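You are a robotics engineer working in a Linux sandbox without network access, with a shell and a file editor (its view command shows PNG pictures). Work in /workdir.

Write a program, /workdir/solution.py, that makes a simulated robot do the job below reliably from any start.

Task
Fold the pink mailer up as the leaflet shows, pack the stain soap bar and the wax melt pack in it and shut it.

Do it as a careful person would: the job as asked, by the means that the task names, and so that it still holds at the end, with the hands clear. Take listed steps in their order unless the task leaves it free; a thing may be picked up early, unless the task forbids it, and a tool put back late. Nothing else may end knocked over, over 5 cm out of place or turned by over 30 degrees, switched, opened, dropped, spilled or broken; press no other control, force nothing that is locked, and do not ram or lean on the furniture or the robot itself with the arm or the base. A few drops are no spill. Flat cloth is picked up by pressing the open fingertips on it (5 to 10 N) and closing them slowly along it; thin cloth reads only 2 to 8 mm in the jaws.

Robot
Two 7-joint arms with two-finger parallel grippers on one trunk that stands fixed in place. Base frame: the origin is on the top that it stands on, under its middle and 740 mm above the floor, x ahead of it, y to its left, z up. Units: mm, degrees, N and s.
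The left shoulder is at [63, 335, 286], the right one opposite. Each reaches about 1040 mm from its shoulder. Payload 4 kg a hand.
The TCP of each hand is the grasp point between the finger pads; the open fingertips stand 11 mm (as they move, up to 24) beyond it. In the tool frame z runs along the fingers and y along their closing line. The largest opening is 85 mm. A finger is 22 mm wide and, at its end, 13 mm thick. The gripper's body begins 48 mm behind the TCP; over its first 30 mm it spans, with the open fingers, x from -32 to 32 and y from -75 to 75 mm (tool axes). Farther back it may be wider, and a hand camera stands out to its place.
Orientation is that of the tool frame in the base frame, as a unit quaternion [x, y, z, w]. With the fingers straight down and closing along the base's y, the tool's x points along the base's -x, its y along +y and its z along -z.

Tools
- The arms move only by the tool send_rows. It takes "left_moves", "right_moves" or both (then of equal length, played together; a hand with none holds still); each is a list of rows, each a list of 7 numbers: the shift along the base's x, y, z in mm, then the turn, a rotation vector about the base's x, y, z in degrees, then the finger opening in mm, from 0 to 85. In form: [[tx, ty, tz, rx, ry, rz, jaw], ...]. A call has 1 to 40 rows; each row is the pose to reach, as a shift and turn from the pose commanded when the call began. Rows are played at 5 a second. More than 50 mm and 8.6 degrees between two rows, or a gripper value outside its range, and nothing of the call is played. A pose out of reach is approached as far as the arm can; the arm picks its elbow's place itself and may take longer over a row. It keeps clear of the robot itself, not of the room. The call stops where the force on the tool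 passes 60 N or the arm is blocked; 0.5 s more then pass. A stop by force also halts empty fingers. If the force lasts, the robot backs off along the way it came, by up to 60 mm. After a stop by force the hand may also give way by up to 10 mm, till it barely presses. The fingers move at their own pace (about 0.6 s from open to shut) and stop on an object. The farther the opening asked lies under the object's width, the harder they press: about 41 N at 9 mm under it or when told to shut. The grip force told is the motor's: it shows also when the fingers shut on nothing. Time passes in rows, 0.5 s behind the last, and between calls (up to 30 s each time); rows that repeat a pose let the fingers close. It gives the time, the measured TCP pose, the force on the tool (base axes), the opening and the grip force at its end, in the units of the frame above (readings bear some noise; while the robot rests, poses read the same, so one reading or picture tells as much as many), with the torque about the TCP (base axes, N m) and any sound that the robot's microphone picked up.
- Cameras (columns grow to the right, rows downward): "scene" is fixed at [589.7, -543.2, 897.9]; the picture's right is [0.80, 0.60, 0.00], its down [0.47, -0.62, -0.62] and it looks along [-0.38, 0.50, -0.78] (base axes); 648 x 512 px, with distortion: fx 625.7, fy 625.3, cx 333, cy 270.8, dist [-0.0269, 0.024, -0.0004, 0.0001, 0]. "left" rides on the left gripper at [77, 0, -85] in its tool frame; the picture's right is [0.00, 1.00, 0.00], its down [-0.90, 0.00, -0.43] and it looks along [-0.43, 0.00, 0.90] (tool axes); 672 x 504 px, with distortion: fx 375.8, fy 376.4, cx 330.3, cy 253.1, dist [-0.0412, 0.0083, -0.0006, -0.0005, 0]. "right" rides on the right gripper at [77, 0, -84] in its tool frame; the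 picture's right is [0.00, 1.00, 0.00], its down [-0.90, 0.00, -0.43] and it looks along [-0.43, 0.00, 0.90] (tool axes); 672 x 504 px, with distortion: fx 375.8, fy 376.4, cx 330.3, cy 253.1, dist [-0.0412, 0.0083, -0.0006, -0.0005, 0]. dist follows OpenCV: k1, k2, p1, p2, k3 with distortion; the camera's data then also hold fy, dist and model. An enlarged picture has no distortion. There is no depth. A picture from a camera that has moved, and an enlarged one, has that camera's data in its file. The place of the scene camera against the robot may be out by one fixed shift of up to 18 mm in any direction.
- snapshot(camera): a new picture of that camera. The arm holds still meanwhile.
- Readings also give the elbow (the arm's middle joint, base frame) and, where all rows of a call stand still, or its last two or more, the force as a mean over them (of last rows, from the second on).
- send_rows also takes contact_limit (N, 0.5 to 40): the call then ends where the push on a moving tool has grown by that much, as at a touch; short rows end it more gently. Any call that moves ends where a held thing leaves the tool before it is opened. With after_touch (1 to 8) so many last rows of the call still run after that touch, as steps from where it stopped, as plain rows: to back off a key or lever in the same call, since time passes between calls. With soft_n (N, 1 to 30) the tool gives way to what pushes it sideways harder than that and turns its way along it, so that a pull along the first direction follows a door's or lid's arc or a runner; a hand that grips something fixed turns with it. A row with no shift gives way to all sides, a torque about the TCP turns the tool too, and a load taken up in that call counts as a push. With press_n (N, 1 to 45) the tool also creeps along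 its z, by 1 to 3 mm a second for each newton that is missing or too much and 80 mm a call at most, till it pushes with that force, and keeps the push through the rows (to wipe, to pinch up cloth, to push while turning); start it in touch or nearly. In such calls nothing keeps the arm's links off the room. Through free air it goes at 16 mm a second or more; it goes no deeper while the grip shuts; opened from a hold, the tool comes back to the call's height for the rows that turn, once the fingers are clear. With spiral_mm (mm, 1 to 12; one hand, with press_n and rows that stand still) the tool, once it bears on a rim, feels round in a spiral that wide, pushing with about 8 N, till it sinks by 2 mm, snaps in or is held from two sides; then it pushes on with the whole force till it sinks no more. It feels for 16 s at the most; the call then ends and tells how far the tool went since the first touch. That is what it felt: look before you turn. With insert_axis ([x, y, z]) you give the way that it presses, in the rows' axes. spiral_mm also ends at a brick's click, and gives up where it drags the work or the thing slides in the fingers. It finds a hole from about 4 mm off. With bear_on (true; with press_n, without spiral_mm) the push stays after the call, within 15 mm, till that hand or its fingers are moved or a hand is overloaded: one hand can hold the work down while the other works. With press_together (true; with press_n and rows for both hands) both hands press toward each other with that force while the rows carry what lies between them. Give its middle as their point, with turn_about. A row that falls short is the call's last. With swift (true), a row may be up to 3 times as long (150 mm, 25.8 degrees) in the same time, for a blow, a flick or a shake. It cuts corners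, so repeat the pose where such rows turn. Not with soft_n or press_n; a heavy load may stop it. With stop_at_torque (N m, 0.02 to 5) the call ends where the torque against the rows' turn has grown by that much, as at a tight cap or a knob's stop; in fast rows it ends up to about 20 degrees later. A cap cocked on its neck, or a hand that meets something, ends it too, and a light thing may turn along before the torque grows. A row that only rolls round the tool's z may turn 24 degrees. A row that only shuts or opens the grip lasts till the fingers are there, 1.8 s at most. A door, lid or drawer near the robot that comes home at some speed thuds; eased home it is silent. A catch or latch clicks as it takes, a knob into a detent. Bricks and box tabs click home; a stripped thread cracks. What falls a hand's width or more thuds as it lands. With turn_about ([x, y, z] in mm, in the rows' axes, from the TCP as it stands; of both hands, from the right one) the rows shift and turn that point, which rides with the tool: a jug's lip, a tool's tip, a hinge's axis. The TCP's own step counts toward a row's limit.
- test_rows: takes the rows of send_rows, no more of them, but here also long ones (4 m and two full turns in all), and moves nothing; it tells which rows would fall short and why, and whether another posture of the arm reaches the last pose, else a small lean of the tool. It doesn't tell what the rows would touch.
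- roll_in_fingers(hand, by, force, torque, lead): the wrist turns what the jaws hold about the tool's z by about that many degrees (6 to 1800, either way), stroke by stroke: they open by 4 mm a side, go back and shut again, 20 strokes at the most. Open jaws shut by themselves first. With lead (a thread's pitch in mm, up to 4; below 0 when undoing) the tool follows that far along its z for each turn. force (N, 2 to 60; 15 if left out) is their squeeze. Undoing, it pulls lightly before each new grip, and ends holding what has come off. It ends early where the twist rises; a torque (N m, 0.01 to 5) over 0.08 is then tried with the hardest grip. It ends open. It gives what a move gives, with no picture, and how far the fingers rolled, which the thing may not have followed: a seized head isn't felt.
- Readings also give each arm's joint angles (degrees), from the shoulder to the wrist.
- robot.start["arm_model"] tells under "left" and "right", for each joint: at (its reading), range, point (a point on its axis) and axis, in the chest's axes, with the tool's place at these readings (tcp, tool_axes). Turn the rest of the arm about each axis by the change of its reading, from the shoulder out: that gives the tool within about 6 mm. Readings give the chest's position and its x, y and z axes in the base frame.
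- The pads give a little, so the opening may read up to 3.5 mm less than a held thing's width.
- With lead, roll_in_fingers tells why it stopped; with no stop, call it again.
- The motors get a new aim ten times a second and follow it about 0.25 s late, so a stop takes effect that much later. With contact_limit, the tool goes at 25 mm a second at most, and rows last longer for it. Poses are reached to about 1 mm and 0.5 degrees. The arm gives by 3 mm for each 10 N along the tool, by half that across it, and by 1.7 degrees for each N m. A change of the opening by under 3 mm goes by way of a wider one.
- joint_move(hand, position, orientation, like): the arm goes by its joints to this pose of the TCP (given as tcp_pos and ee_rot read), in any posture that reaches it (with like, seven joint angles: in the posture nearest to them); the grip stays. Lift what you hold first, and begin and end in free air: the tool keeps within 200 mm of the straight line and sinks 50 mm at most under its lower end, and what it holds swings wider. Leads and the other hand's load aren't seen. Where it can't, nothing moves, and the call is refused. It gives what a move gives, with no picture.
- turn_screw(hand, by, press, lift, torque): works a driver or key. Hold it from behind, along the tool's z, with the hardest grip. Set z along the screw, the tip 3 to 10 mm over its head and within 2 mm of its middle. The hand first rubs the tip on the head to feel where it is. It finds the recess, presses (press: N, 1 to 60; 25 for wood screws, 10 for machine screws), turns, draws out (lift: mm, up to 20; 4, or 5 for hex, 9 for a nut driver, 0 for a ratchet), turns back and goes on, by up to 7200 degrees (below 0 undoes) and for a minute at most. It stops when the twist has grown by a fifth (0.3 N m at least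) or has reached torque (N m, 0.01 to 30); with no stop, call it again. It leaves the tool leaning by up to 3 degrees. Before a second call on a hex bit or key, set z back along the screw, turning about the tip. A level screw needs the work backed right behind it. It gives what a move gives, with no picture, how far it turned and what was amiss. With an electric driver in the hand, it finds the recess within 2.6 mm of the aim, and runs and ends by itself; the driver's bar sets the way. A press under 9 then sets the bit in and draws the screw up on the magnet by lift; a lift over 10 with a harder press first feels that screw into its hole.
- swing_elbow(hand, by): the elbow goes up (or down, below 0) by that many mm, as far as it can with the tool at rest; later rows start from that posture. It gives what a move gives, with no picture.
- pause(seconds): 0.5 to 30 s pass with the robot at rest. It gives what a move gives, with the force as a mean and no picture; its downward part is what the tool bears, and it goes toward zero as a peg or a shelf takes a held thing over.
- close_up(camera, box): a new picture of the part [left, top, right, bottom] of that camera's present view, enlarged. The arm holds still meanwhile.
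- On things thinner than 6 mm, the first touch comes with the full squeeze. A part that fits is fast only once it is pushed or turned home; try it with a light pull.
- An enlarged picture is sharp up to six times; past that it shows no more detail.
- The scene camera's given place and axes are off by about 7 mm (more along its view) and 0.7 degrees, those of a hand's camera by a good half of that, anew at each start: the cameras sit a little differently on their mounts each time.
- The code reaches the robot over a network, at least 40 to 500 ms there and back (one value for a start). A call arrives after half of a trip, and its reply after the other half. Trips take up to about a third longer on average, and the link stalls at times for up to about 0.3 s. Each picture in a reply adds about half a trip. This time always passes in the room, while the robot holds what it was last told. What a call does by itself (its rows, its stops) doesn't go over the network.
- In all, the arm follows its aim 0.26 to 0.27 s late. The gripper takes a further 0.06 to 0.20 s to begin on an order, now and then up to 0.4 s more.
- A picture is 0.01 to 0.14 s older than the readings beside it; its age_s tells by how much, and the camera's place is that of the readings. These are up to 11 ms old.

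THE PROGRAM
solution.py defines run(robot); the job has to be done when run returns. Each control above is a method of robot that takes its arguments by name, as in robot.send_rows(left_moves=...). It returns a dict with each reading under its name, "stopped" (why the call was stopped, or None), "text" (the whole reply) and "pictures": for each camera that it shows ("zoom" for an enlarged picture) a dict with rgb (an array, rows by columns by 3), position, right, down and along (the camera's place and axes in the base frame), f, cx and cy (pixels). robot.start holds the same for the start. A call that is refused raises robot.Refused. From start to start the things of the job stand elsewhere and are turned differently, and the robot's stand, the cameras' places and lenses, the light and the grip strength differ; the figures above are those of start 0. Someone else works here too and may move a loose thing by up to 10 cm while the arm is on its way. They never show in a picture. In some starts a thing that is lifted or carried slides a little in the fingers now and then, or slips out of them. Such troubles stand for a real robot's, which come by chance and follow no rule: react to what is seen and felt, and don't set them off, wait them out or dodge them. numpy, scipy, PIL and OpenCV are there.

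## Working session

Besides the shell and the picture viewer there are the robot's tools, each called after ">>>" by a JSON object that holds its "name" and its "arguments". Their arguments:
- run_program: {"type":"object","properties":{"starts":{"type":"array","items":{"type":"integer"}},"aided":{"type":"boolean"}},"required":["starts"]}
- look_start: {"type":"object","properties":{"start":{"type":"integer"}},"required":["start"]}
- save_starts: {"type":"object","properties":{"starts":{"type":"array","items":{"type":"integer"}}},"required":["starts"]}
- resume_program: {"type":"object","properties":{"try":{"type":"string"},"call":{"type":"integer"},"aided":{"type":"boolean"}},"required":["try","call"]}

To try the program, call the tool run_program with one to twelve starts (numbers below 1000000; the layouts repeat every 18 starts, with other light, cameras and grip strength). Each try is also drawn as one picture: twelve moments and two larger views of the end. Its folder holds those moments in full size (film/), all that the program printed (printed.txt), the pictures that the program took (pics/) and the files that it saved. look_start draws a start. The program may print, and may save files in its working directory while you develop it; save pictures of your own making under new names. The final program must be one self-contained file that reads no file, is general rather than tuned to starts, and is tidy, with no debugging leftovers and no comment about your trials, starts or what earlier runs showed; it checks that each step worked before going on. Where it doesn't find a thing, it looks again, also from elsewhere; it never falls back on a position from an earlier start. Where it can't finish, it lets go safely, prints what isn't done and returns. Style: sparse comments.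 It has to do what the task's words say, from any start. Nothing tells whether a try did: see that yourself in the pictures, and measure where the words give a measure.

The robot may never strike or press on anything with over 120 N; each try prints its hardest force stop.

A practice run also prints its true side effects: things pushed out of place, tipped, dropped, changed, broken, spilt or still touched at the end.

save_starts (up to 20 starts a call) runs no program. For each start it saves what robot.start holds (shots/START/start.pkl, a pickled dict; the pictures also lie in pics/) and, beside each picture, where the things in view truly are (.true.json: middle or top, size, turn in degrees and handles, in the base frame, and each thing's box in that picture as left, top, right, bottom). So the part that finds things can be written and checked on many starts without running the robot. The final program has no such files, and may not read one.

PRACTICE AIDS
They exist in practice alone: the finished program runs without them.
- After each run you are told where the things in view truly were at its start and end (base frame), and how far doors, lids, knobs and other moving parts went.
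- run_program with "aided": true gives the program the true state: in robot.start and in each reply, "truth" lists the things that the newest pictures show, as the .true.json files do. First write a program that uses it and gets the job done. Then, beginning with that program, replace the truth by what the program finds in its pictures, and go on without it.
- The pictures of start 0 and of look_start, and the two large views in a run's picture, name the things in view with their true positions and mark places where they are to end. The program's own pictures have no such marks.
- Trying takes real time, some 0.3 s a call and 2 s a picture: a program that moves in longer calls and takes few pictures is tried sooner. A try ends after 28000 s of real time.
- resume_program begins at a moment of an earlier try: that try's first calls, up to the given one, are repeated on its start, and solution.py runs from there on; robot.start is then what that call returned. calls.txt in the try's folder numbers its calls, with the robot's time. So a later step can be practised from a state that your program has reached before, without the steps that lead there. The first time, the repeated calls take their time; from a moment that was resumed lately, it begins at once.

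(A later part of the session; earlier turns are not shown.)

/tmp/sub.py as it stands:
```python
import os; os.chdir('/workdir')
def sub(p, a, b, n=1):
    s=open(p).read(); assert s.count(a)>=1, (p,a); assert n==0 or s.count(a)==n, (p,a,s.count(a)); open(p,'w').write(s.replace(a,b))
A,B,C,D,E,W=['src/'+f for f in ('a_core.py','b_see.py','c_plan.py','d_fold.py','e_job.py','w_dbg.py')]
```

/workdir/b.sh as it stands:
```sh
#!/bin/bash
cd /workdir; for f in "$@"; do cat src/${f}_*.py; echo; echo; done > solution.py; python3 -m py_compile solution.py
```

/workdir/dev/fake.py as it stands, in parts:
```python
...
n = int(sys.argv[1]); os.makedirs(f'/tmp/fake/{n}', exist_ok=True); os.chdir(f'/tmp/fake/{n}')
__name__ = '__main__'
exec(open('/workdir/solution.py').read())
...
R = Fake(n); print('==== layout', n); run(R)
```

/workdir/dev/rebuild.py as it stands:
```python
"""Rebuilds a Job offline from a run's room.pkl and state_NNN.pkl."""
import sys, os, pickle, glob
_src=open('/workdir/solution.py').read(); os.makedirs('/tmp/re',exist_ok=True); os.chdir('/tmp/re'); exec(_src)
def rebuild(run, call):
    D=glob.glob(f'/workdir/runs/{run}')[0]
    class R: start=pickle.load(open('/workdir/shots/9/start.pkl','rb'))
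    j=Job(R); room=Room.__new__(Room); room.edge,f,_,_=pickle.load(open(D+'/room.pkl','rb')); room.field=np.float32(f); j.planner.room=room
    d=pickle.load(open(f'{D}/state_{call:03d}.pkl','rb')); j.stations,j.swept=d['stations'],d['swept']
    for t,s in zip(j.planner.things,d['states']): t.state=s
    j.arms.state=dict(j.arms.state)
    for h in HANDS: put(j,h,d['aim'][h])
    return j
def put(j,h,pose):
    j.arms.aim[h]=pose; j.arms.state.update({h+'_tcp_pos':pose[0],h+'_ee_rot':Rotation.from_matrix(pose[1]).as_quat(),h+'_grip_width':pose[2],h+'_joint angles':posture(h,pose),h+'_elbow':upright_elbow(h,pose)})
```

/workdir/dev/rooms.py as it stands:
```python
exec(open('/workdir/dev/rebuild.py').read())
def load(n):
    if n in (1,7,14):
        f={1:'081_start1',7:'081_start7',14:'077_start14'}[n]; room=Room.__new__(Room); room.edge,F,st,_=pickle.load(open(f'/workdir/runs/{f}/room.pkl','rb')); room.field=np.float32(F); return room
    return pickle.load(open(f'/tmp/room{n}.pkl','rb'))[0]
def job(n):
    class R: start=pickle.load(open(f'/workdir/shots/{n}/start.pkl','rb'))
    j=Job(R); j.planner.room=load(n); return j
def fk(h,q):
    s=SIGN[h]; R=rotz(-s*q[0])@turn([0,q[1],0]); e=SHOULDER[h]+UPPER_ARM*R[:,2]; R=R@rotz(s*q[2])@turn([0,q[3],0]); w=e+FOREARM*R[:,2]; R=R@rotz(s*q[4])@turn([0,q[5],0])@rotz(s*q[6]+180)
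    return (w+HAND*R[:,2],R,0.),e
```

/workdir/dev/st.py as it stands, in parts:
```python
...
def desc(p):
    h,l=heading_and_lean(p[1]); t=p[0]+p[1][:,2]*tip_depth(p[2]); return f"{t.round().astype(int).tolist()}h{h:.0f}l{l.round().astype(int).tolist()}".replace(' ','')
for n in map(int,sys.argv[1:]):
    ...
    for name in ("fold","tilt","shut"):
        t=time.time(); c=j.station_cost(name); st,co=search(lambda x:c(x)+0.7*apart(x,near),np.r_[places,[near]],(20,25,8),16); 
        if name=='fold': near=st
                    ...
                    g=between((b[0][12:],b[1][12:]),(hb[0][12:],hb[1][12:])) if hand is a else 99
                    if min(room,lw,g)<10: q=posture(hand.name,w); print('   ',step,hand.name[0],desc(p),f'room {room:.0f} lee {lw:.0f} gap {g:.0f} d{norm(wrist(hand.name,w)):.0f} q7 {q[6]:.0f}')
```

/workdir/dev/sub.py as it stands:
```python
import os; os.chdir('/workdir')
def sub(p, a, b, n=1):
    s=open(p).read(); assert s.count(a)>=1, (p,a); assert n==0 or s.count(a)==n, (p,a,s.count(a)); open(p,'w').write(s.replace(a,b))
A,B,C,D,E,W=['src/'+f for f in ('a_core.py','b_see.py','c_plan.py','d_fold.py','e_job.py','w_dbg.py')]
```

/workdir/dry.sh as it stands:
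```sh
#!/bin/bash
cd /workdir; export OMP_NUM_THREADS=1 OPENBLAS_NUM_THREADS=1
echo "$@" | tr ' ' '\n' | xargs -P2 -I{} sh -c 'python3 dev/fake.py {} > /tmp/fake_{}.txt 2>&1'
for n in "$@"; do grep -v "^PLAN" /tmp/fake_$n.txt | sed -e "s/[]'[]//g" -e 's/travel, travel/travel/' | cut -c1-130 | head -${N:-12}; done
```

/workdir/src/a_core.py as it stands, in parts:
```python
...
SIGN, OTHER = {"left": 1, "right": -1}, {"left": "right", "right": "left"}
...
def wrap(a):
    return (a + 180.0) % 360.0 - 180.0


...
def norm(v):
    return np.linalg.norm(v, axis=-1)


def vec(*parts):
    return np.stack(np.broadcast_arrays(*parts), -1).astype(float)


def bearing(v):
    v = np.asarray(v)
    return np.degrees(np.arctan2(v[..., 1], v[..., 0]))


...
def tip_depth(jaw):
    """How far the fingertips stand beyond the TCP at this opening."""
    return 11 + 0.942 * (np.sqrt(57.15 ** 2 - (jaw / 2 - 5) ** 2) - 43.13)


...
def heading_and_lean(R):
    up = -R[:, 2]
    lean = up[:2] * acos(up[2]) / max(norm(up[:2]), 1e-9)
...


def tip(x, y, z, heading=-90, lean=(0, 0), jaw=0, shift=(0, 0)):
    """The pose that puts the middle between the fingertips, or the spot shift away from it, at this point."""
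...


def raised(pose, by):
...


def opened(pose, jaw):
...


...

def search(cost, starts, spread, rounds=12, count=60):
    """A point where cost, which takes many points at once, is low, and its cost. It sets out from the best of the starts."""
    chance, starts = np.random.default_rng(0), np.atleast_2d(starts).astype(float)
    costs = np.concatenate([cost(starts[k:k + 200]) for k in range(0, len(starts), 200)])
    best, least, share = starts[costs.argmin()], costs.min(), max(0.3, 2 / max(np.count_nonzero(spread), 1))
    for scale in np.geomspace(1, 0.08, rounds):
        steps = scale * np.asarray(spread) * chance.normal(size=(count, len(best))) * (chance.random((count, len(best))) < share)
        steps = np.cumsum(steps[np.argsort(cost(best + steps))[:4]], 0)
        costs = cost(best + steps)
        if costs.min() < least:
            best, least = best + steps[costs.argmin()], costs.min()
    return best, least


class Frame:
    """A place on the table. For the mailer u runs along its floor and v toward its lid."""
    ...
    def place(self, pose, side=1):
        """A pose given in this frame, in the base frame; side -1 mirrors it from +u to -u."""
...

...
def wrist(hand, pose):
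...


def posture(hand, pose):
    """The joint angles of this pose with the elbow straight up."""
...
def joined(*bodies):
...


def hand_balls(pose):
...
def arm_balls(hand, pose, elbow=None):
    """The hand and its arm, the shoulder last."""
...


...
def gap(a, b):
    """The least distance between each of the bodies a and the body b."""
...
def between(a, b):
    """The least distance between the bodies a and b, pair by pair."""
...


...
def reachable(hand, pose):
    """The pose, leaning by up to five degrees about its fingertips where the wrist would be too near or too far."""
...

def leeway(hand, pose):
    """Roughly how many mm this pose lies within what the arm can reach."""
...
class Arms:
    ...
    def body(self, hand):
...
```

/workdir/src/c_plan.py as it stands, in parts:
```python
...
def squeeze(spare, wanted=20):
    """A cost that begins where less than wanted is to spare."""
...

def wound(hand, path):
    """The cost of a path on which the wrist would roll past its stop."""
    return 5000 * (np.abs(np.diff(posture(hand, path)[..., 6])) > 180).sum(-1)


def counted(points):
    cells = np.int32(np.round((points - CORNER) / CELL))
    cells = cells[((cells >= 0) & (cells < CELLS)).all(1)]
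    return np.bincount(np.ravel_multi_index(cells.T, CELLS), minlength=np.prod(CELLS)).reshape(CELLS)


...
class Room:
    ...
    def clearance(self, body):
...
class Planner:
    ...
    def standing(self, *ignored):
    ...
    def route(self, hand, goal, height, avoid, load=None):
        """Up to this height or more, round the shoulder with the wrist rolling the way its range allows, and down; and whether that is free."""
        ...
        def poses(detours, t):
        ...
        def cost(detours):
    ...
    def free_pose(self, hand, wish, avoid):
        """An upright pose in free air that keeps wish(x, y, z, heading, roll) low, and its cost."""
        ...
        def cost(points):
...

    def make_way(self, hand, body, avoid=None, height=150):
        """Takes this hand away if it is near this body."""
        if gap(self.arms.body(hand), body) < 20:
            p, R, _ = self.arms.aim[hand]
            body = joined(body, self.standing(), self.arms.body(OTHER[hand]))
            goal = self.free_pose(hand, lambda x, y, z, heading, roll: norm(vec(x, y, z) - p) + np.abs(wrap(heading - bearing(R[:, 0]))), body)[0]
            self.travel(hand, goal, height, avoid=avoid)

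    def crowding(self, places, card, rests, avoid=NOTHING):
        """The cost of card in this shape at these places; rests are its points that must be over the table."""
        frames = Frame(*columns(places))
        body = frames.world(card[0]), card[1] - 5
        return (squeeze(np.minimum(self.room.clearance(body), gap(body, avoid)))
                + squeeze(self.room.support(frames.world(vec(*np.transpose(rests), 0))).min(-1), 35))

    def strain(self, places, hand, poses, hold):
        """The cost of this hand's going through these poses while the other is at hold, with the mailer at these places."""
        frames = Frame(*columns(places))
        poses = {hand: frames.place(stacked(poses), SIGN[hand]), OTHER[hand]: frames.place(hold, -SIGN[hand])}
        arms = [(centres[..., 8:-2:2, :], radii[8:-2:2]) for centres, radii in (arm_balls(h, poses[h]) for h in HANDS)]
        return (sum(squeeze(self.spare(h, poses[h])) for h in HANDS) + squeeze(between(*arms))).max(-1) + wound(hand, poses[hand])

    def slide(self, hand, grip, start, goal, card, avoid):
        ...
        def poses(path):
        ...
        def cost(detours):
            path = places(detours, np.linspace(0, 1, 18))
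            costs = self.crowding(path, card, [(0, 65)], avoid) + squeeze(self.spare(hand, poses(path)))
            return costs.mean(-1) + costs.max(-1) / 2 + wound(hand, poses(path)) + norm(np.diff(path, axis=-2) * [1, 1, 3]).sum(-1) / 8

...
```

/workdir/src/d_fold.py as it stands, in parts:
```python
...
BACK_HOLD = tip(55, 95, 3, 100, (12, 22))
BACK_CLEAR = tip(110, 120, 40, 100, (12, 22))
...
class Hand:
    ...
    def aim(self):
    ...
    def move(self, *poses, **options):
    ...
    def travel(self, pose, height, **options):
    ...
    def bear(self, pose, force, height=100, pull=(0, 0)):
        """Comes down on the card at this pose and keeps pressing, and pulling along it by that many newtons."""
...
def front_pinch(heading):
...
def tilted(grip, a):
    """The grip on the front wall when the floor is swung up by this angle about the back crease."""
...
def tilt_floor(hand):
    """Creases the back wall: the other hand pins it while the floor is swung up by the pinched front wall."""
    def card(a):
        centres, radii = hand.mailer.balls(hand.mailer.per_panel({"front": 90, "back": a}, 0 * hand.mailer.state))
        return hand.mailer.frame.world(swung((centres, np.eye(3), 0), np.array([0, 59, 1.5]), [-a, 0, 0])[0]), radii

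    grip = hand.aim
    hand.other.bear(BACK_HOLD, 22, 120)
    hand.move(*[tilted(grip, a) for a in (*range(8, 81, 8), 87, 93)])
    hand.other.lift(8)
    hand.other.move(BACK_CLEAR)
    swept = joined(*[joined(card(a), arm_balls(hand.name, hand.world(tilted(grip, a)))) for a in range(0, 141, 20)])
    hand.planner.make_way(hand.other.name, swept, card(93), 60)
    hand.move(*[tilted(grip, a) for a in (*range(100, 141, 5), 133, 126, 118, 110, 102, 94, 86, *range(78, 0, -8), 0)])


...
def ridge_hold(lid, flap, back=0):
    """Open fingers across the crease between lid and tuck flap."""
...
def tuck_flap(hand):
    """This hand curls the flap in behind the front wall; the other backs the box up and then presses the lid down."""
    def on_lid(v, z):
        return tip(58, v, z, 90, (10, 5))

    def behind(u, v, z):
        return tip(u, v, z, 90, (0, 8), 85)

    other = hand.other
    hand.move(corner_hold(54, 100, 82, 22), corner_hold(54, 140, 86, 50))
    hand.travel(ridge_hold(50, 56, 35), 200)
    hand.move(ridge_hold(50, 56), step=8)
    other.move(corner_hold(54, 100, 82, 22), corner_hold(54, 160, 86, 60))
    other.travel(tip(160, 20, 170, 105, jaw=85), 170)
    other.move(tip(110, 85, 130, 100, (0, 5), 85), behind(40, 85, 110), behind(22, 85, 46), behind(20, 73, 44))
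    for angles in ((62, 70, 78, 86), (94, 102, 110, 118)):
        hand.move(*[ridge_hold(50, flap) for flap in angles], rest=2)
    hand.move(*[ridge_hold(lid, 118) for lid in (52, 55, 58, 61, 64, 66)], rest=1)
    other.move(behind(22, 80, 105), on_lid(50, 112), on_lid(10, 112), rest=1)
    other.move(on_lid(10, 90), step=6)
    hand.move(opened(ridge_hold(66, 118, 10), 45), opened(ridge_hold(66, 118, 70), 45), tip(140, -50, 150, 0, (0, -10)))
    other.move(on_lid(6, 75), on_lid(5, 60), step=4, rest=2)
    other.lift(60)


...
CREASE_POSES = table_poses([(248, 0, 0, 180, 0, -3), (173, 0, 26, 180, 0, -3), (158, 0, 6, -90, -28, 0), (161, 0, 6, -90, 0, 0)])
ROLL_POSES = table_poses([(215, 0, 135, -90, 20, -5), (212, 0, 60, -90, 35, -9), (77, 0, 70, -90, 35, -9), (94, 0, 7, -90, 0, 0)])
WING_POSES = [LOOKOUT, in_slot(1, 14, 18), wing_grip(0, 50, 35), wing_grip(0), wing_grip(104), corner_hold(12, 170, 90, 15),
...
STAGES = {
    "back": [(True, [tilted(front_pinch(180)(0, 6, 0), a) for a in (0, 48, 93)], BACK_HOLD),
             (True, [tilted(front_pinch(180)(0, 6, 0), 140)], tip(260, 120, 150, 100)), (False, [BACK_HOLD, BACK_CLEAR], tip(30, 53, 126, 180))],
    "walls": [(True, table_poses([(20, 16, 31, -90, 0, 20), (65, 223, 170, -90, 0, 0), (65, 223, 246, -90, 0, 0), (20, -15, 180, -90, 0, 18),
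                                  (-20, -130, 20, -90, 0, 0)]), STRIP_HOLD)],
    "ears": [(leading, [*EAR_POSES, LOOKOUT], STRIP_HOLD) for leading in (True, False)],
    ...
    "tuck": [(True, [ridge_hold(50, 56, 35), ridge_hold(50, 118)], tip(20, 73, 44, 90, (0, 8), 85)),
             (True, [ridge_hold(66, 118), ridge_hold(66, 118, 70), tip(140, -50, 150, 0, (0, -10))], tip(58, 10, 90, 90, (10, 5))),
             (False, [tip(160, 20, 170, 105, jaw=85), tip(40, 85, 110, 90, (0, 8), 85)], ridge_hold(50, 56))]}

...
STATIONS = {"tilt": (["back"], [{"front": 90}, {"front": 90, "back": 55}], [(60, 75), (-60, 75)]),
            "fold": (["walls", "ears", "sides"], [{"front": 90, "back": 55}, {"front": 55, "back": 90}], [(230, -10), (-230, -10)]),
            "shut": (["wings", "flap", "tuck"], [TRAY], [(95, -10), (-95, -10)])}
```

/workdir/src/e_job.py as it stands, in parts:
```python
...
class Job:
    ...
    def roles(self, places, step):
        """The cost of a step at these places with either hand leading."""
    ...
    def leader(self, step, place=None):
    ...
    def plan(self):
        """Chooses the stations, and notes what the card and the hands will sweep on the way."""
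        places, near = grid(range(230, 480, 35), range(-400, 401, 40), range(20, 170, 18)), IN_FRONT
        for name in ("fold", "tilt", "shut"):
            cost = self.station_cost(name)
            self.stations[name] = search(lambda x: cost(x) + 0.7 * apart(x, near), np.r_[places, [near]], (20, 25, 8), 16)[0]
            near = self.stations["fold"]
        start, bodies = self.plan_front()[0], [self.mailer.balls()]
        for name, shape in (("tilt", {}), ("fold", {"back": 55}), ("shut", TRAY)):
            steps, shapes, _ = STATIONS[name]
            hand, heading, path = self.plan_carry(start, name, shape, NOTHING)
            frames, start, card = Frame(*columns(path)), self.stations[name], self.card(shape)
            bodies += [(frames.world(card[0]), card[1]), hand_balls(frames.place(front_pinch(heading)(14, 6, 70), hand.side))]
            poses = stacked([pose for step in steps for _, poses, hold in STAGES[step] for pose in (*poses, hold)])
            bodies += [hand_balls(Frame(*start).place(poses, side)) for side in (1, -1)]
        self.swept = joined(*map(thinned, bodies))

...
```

```bash
cd /workdir && grep -v "^#[0-9]* t[0-9]* . tip.*F\[" /tmp/fake/15/log.txt | head -0; sed -n '/raise_front/,/LETGO/p' /tmp/fake/15/log.txt | sed -e 's/ e\[[^]]*\]//' -e 's/ F\[[^]]*\]//' | tail -12; sed -n '/raise_front/,/LETGO/p' /tmp/fake/7/log.txt | sed -e 's/ e\[[^]]*\]//' -e 's/ F\[[^]]*\]//' | tail -14
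```

```text
#22 t40 l tip[364,-224,14] w3 q[61,59,0,61,0,60,-47] 
#23 t42 l tip[350,-220,-3] w3 q[62,59,0,65,0,57,-48] 
#24 t44 l tip[342,-218,19] w3 q[63,56,0,65,0,58,-49] 
#25 t45 l tip[324,-214,44] w3 q[64,53,0,68,0,59,-50] 
#26 t46 l tip[355,-222,56] w3 q[62,55,0,61,0,64,-48] 
#27 t47 l tip[361,-223,2] w3 q[62,59,0,62,0,59,-48] 
#28 t51 l tip[280,-203,26] w3 q[68,51,0,76,0,53,-54] 
#29 t52 l tip[341,-218,90] w3 q[63,51,0,62,0,66,-49] 
#30 t54 r tip[207,-166,98] w3 q[76,16,0,137,27,41,90] 
###### raise_back [] 30
   route r False spare 41 -66 35 rows 19 top 241 cpu 0.9
LETGO 30 there was no free way for the right hand ['raise_back', 'bring', 'take', 'pinch_wall', 'travel', 'travel', 'make_way', 'travel', 'require']
#291 t602 l tip[352,-92,170] w85.0 q[56,34,0,84,0,63,124] 
#292 t605 l tip[265,-213,44] w85.0 q[73,49,0,81,9,46,115] 
#293 t607 r tip[353,-270,114] w55.71272970500222 q[-13,17,0,133,-37,39,-62] 
#294 t608 r tip[346,-268,113] w34.530644526425014 q[-13,26,0,120,-28,56,-75] 
#295 t610 r tip[356,-271,89] w34.530644526425014 q[-14,41,0,106,-24,69,-82] 
#296 t613 l tip[336,-193,112] w3 q[61,39,0,84,-5,46,137] 
#297 t614 l tip[336,-193,90] w3 q[61,41,0,85,-5,43,138] 
#298 t616 r tip[342,-400,150] w3 q[-14,16,0,117,0,57,-91] 
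#299 t618 l tip[340,-194,60] w3 q[60,44,0,86,-5,40,139] 
#300 t620 l tip[340,-194,134] w3 q[60,38,0,81,-5,50,137] 
   route l True spare 20 20 52 rows 25 top 183 cpu 0.6
#301 t626 l tip[404,-74,160] w3 q[43,40,0,74,-12,72,-23] 
#302 t629 r tip[305,-441,160] w3 q[-30,14,0,118,-6,60,19] 
DONE
```

```bash
cd /workdir && python3 - <<'EOF'
exec(open('/workdir/dev/sub.py').read())
sub(C,''').max(-1) + wound(hand, poses[hand])
''',''').max(-1)
''')
sub(C,'''def wound(hand, path):
    """The cost of a path on which the wrist would roll past its stop."""
    return 5000 * (np.abs(np.diff(posture(hand, path)[..., 6])) > 180).sum(-1)


''','')
sub(C,'''            return costs.mean(-1) + costs.max(-1) / 2 + wound(hand, poses(path)) +''','''            wound = (np.abs(np.diff(posture(hand, poses(path))[..., 6])) > 180).sum(-1)
            return costs.mean(-1) + costs.max(-1) / 2 + 5000 * wound +''')
s=open(C).read(); a=s.index('    def make_way('); b=s.index('    def crowding(')
s=s[:a]+'''    def make_way(self, hand, body, avoid=None, height=150):
        """Takes this hand away if it is near this body."""
        def wish(x, y, z, heading, roll):
            return norm(vec(x, y, z) - p) + np.abs(wrap(heading - bearing(R[:, 0]))) - outward * SIGN[hand] * y

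        if gap(self.arms.body(hand), body) < 20:
            (p, R, _), avoid, other = self.arms.aim[hand], self.standing() if avoid is None else avoid, self.arms.body(OTHER[hand])
            for outward in (0.3, 1, 3):
                goal = self.free_pose(hand, wish, joined(body, self.standing(), other))[0]
                if self.route(hand, goal, height, joined(avoid, other))[1]:
                    break
            self.travel(hand, goal, height, avoid=avoid)

'''+s[b:]
open(C,'w').write(s)
sub(A,'''def search(cost, starts, spread, rounds=12, count=60):
    """A point where cost, which takes many points at once, is low, and its cost. It sets out from the best of the starts."""
    chance, starts = np.random.default_rng(0), np.atleast_2d(starts).astype(float)
    costs = np.concatenate([cost(starts[k:k + 200]) for k in range(0, len(starts), 200)])
    best, least, share = starts[costs.argmin()], costs.min(), max(0.3, 2 / max(np.count_nonzero(spread), 1))
    for scale in np.geomspace(1, 0.08, rounds):
        steps = scale * np.asarray(spread) * chance.normal(size=(count, len(best))) * (chance.random((count, len(best))) < share)
        steps = np.cumsum(steps[np.argsort(cost(best + steps))[:4]], 0)
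        costs = cost(best + steps)
        if costs.min() < least:
            best, least = best + steps[costs.argmin()], costs.min()
    return best, least
''','''def search(cost, starts, spread, rounds=12, count=60, tries=1):
    """A point where cost, which takes many points at once, is low, and its cost. It sets out from the best of the starts."""
    def descend(best, least):
        for scale in np.geomspace(1, 0.08, rounds):
            steps = scale * np.asarray(spread) * chance.normal(size=(count, len(best))) * (chance.random((count, len(best))) < share)
            steps = np.cumsum(steps[np.argsort(cost(best + steps))[:4]], 0)
            costs = cost(best + steps)
            if costs.min() < least:
                best, least = best + steps[costs.argmin()], costs.min()
        return best, least

    chance, starts = np.random.default_rng(0), np.atleast_2d(starts).astype(float)
    share = max(0.3, 2 / max(np.count_nonzero(spread), 1))
    firsts = np.concatenate([cost(starts[k:k + 200]) for k in range(0, len(starts), 200)])
    return min((descend(starts[k], firsts[k]) for k in firsts.argsort()[:tries]), key=lambda found: found[1])
''')
sub(E,'np.r_[places, [near]], (20, 25, 8), 16)[0]','np.r_[places, [near]], (20, 25, 8), 14, 40, 5)[0]')
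EOF
sed -i 's/(20,25,8),16)/(20,25,8),14,40,5)/' dev/st.py; ./b.sh a b c d e w; python3 dev/st.py 1 7 6; N=16 ./dry.sh 1 7 17 6 15 12
```

```text
1 fold [294. 217.  77.] 533 crowd [75.] 26 s
    ears r [143,-88,14]h-90l[17,-19] room 1 lee 121 gap 344 d461 q7 -13
    ears r [140,-60,14]h-90l[20,-24] room 10 lee 116 gap 347 d450 q7 -5
1 tilt [291. 207. 117.] 7 crowd [5.] 9 s
1 shut [284.  91.  91.] 29 crowd [0.] 21 s
7 fold [ 303. -251.   94.] 408 crowd [134.] 29 s
    sides l [212,0,60]h-90l[35,-9] room 5 lee 51 gap 386 d321 q7 50
7 tilt [ 303. -248.   53.] 1 crowd [0.] 8 s
7 shut [ 276. -196.  101.] 1183 crowd [0.] 19 s
    wings l [71,-7,107]h-104l[46,-44] room -3 lee 104 gap 242 d428 q7 39
    wings r [71,-7,107]h-104l[46,-44] room 5 lee 81 gap 242 d486 q7 50
    wings r [160,23,159]h-104l[46,-44] room -3 lee 53 gap 322 d501 q7 53
6 fold [ 343. -321.  141.] 405 crowd [0.] 23 s
    ears l [168,95,16]h-0l[35,-24] room 9 lee 36 gap 121 d407 q7 154
    ears l [143,-88,14]h-90l[17,-19] room 9 lee 98 gap 248 d415 q7 -33
    ears r [143,-88,14]h-90l[17,-19] room 6 lee 73 gap 84 d590 q7 48
6 tilt [ 486. -431.  100.] 102 crowd [8.] 7 s
6 shut [ 268. -238.  102.] 2783 crowd [0.] 19 s
    wings l [71,-7,107]h-104l[46,-44] room -14 lee 107 gap 242 d433 q7 38
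    wings l [95,-35,68]h-90l[8,-30] room 4 lee 95 gap 99 d545 q7 -38
    flap r [45,-21,174]h11l[20,-72] room 81 lee 7 gap 145 d558 q7 -91
    flap r [45,-52,201]h10l[19,-64] room 81 lee 2 gap 149 d575 q7 -90
    flap l [95,-35,68]h-90l[8,-30] room 4 lee 95 gap 99 d545 q7 -38
    tuck r [12,-20,113]h4l[22,-18] room 80 lee 76 gap 5 d372 q7 -65
    tuck l [20,73,44]h90l[0,8] room 2 lee 75 gap 99 d586 q7 81
    tuck l [40,85,110]h90l[0,8] room 5 lee 78 gap 25 d580 q7 80
==== layout 1
  park purple   11.  214. -128.  349. -418.  219.
  78 r d 458..565 q7 58 room -0 turn_ears, fold_ears
  79 r d 389..499 q7 42 room -1 turn_ears, fold_ears
DONE 277 555 cpu 83
==== layout 7
  park green  143. -221. -158. 558. -84.  18.
  23 r d 333..470 q7 108 room -10 raise_front, drag
  105 l d 403..507 q7 39 room -5 turn_ears, fold_ears
DONE 301 627 cpu 152
==== layout 17
  park purple 190. 110.  89. 107. 479. 254.
  99 r d 458..565 q7 58 room -0 turn_ears, fold_ears
  100 r d 389..499 q7 42 room -1 turn_ears, fold_ears
DONE 298 602 cpu 134
==== layout 6
  park green  497. -502.   24. 203. -16.  98.
  park purple  120. -111.  130.  90. 106. 183.
  56 gap -33 bear, travel
  63 r d 246..505 q7 176 room 80 raise_back, tilt_floor
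  98 l d 414..588 q7 180 room 22 turn_ears, fold_ears
  101 l d 403..624 q7 177 room 7 turn_ears, fold_ears
  136 l d 366..454 q7 174 room 59 first_side, lock_side, roll_side
  268 l d 313..434 q7 71 room -20 shut, tuck_wings, together
  272 l d 349..413 q7 43 room -11 shut, tuck_flap
  274 l d 495..586 q7 81 room -6 shut, tuck_flap
  277 gap -8 shut, tuck_flap
  278 l d 508..596 q7 91 room -3 shut, tuck_flap
  278 gap -9 shut, tuck_flap
DONE 285 560 cpu 110
==== layout 15
  park green 263. 157.  77. 199. 401. 206.
DONE 261 515 cpu 78
==== layout 12
DONE 262 506 cpu 82
```

```bash
cd /workdir && python3 - <<'EOF'
exec(open('/workdir/dev/sub.py').read())
sub(C,''' + squeeze(between(*arms))).max(-1)
''',''' + squeeze(between(*arms))).max(-1) + wound(hand, poses[hand])
''')
sub(C,'''def counted(points):''','''def wound(hand, path):
    """The cost of a path on which the wrist would roll past its stop."""
    return 5000 * (np.abs(np.diff(posture(hand, path)[..., 6])) > 290).sum(-1)


def counted(points):''')
sub(C,'''            wound = (np.abs(np.diff(posture(hand, poses(path))[..., 6])) > 180).sum(-1)
            return costs.mean(-1) + costs.max(-1) / 2 + 5000 * wound +''','''            return costs.mean(-1) + costs.max(-1) / 2 + wound(hand, poses(path)) +''')
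sub(D,'hand.other.bear(BACK_HOLD, 22, 120)','hand.other.bear(BACK_HOLD, 22, 60)')
sub(D,'''    other.travel(tip(160, 20, 170, 105, jaw=85), 170)
    other.move(tip(110, 85, 130, 100, (0, 5), 85), behind(40, 85, 110), behind(22, 85, 46), behind(20, 73, 44))
''','''    other.travel(behind(40, 85, 110), 150)
    other.move(behind(22, 85, 46), behind(20, 73, 44))
''')
sub(D,''', opened(ridge_hold(66, 118, 70), 45), tip(140, -50, 150, 0, (0, -10)))''',''', opened(ridge_hold(66, 118, 70), 45), opened(ridge_hold(66, 118, 110), 45))''')
sub(D,'''ridge_hold(66, 118, 70), tip(140, -50, 150, 0, (0, -10))], tip(58, 10, 90, 90, (10, 5))),
             (False, [tip(160, 20, 170, 105, jaw=85), tip(40, 85, 110, 90, (0, 8), 85)], ridge_hold(50, 56))]}''','''ridge_hold(66, 118, 110)], tip(58, 10, 90, 90, (10, 5))),
             (False, [tip(40, 85, 126, 90, (0, 8), 85)], ridge_hold(50, 56))]}''')
sub(D,'''(False, [BACK_HOLD, BACK_CLEAR], tip(30, 53, 126, 180))]''','''(False, [BACK_CLEAR], tip(30, 53, 126, 180))]''')
sub(D,'''for a in (0, 48, 93)], BACK_HOLD),
             (True, [tilted(front_pinch(180)(0, 6, 0), 140)]''','''for a in (0, 48, 93)], BACK_HOLD),
             (True, [tilted(front_pinch(180)(0, 6, 0), a) for a in (93, 116, 140)]''')
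sub(D,'''[(215, 0, 135, -90, 20, -5), (212, 0, 60, -90, 35, -9), (77''','''[(215, 0, 135, -90, 20, -5), (212, 0, 60, -90, 35, -9), (140, 0, 60, -90, 35, -9), (77''')
EOF
./b.sh a b c d e w; python3 dev/st.py 7 6; N=16 ./dry.sh 7 6; cat > /tmp/t.py <<'EOF'
exec(open('/workdir/dev/rooms.py').read())
F=Frame(0,0,0)
def g(a,b): 
    A=hand_balls(F.place(a,1)); B=hand_balls(F.place(b,-1)); D=norm(A[0][:,None]-B[0])-A[1][:,None]-B[1]; return round(D.min()),np.unravel_index(D.argmin(),D.shape)
for z in (112,90,60): print(z,[g(opened(ridge_hold(66,118,b),45),tip(58,10,z,90,(10,5))) for b in (0,70,110)])
print(g(ridge_hold(50,56),tip(40,85,126,90,(0,8),85)),g(ridge_hold(50,56),tip(40,85,110,90,(0,8),85)),g(ridge_hold(50,56),tip(20,73,44,90,(0,8),85)))
print(g(tip(30,53,126,180),BACK_HOLD),g(tip(30,53,126,180),raised(BACK_HOLD,14)),g(tip(30,53,126,180),BACK_CLEAR))
EOF
python3 /tmp/t.py | sed 's/np.int64//g'
```

```text
7 fold [ 303. -251.   94.] 408 crowd [134.] 22 s
    sides l [212,0,60]h-90l[35,-9] room 5 lee 51 gap 386 d321 q7 50
7 tilt [ 318. -220.   56.] 1 crowd [0.] 7 s
7 shut [ 276. -192.  100.] 1778 crowd [0.] 16 s
    wings l [71,-7,107]h-104l[46,-44] room -5 lee 105 gap 242 d429 q7 39
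    wings r [71,-7,107]h-104l[46,-44] room 8 lee 83 gap 242 d483 q7 49
    wings r [160,23,159]h-104l[46,-44] room 1 lee 55 gap 326 d497 q7 52
    tuck r [56,-93,179]h7l[23,-33] room -4 lee 75 gap 152 d532 q7 -83
6 fold [ 355. -322.  135.] 2483 crowd [0.] 21 s
    walls r [-20,-130,20]h-90l[0,0] room 6 lee 87 gap 104 d394 q7 28
    ears l [180,20,90]h0l[24,-16] room 80 lee -10 gap 159 d413 q7 177
    ears l [130,33,15]h-65l[27,-22] room 80 lee -16 gap 178 d426 q7 180
    ears l [143,-88,14]h-90l[17,-19] room -23 lee 108 gap 273 d435 q7 -37
    ears l [140,-60,14]h-90l[20,-24] room -7 lee 102 gap 267 d422 q7 -12
6 tilt [ 488. -433.  100.] 69 crowd [3.] 7 s
6 shut [ 268. -238.  102.] 2728 crowd [0.] 16 s
    wings l [71,-7,107]h-104l[46,-44] room -14 lee 107 gap 242 d433 q7 38
    wings l [95,-35,68]h-90l[8,-30] room 5 lee 95 gap 99 d545 q7 -38
    flap r [45,-21,174]h11l[20,-72] room 81 lee 7 gap 145 d558 q7 -91
    flap r [45,-52,201]h10l[19,-64] room 81 lee 3 gap 149 d574 q7 -90
    flap l [95,-35,68]h-90l[8,-30] room 5 lee 95 gap 99 d545 q7 -38
    tuck r [12,-20,113]h4l[22,-18] room 80 lee 76 gap 5 d372 q7 -65
    tuck l [20,73,44]h90l[0,8] room 2 lee 75 gap 99 d587 q7 81
    tuck l [40,85,126]h90l[0,8] room 7 lee 76 gap 22 d584 q7 81
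==== layout 7
  park green  143. -221. -158.  547. -270.   -1.
  23 r d 333..470 q7 108 room -10 raise_front, drag
  105 l d 403..507 q7 39 room -5 turn_ears, fold_ears
DONE 301 623 cpu 104
==== layout 6
  park green  497. -502.   24.   -6. -194.  303.
  park purple  120. -111.  130.  90. 106. 183.
  66 r d 250..509 q7 176 room 80 raise_back, tilt_floor
  99 l d 413..492 q7 177 room 80 fold_ears, travel
  101 l d 403..602 q7 180 room 49 turn_ears, fold_ears
  103 l d 455..622 q7 99 room -21 turn_ears, fold_ears
  104 l d 419..623 q7 112 room -23 turn_ears, fold_ears
  273 l d 313..434 q7 71 room -20 shut, tuck_wings, together
  277 l d 349..412 q7 43 room -10 shut, tuck_flap
  280 l d 581..587 q7 81 room -6 shut, tuck_flap
  283 gap -8 shut, tuck_flap
  284 l d 508..596 q7 91 room -4 shut, tuck_flap
  284 gap -10 shut, tuck_flap
DONE 291 568 cpu 85
112 [(41, ((5), (2))), (69, ((3), (2))), (92, ((3), (2)))]
90 [(36, ((4), (2))), (65, ((3), (2))), (94, ((3), (2)))]
60 [(26, ((4), (2))), (67, ((3), (2))), (103, ((3), (2)))]
(15, ((5), (2))) (12, ((5), (2))) (4, ((4), (7)))
(60, ((0), (2))) (54, ((0), (2))) (84, ((8), (7)))
```

```bash
cd /workdir && python3 - <<'EOF'
exec(open('/workdir/dev/sub.py').read())
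sub(D,''', opened(ridge_hold(66, 118, 70), 45), opened(ridge_hold(66, 118, 110), 45))''',''', opened(ridge_hold(66, 118, 55), 45))''')
sub(D,'ridge_hold(66, 118, 110)]','ridge_hold(66, 118, 55)]')
EOF
./b.sh a b c d e w; cat > /tmp/t.py <<'EOF'
exec(open('/workdir/dev/rooms.py').read())
def desc(p):
    h,l=heading_and_lean(p[1]); t=p[0]+p[1][:,2]*tip_depth(p[2]); return f"{t.round().astype(int).tolist()}h{h:.0f}l{l.round().astype(int).tolist()}".replace(' ','')
def show(j,st,steps):
    P=j.planner
    for step in steps:
        lead=j.leader(step,st); print('  ',step,j.roles([st],step).ravel().round())
        for leading,poses,hold in STAGES[step]:
            a=lead if leading else lead.other; hb=arm_balls(a.other.name,Frame(*st).place(hold,a.other.side))
            for hand,p in [(a,p) for p in poses]+[(a.other,hold)]:
                w=reachable(hand.name,Frame(*st).place(p,hand.side)); b=arm_balls(hand.name,w); room=P.room.clearance((b[0][:-3],b[1][:-3])); lw=leeway(hand.name,w)
                g=between((b[0][8:-2:2],b[1][8:-2:2]),(hb[0][8:-2:2],hb[1][8:-2:2])) if hand is a else 99
                if min(room,lw,g)<10: q=posture(hand.name,w); print('     ',hand.name[0],desc(p),f'room {room:.0f} lee {lw:.0f} gap {g:.0f} d{norm(wrist(hand.name,w)):.0f} q7 {q[6]:.0f}')
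if __name__=='__main__':
    j=job(6); show(j,np.array([222,-219,98.]),STATIONS['shut'][0])
    j=job(7); show(j,np.array([262,-184,100.]),STATIONS['shut'][0])
EOF
cp /tmp/t.py dev/show.py; python3 /tmp/t.py
```

```text
   wings [1758. 1758.]
      l [71,-7,107]h-104l[46,-44] room 6 lee 95 gap 151 d410 q7 42
   flap [5237.   52.]
   tuck [239850.  30252.]
      r [26,-25,154]h-2l[22,11] room 65 lee -0 gap 33 d241 q7 -40
      r [12,-32,119]h-2l[22,11] room 77 lee -60 gap 99 d221 q7 -31
   wings [4407. 4407.]
      l [71,-7,107]h-104l[46,-44] room 4 lee 97 gap 151 d412 q7 42
   flap [  42. 3653.]
   tuck [105680.   2279.]
```

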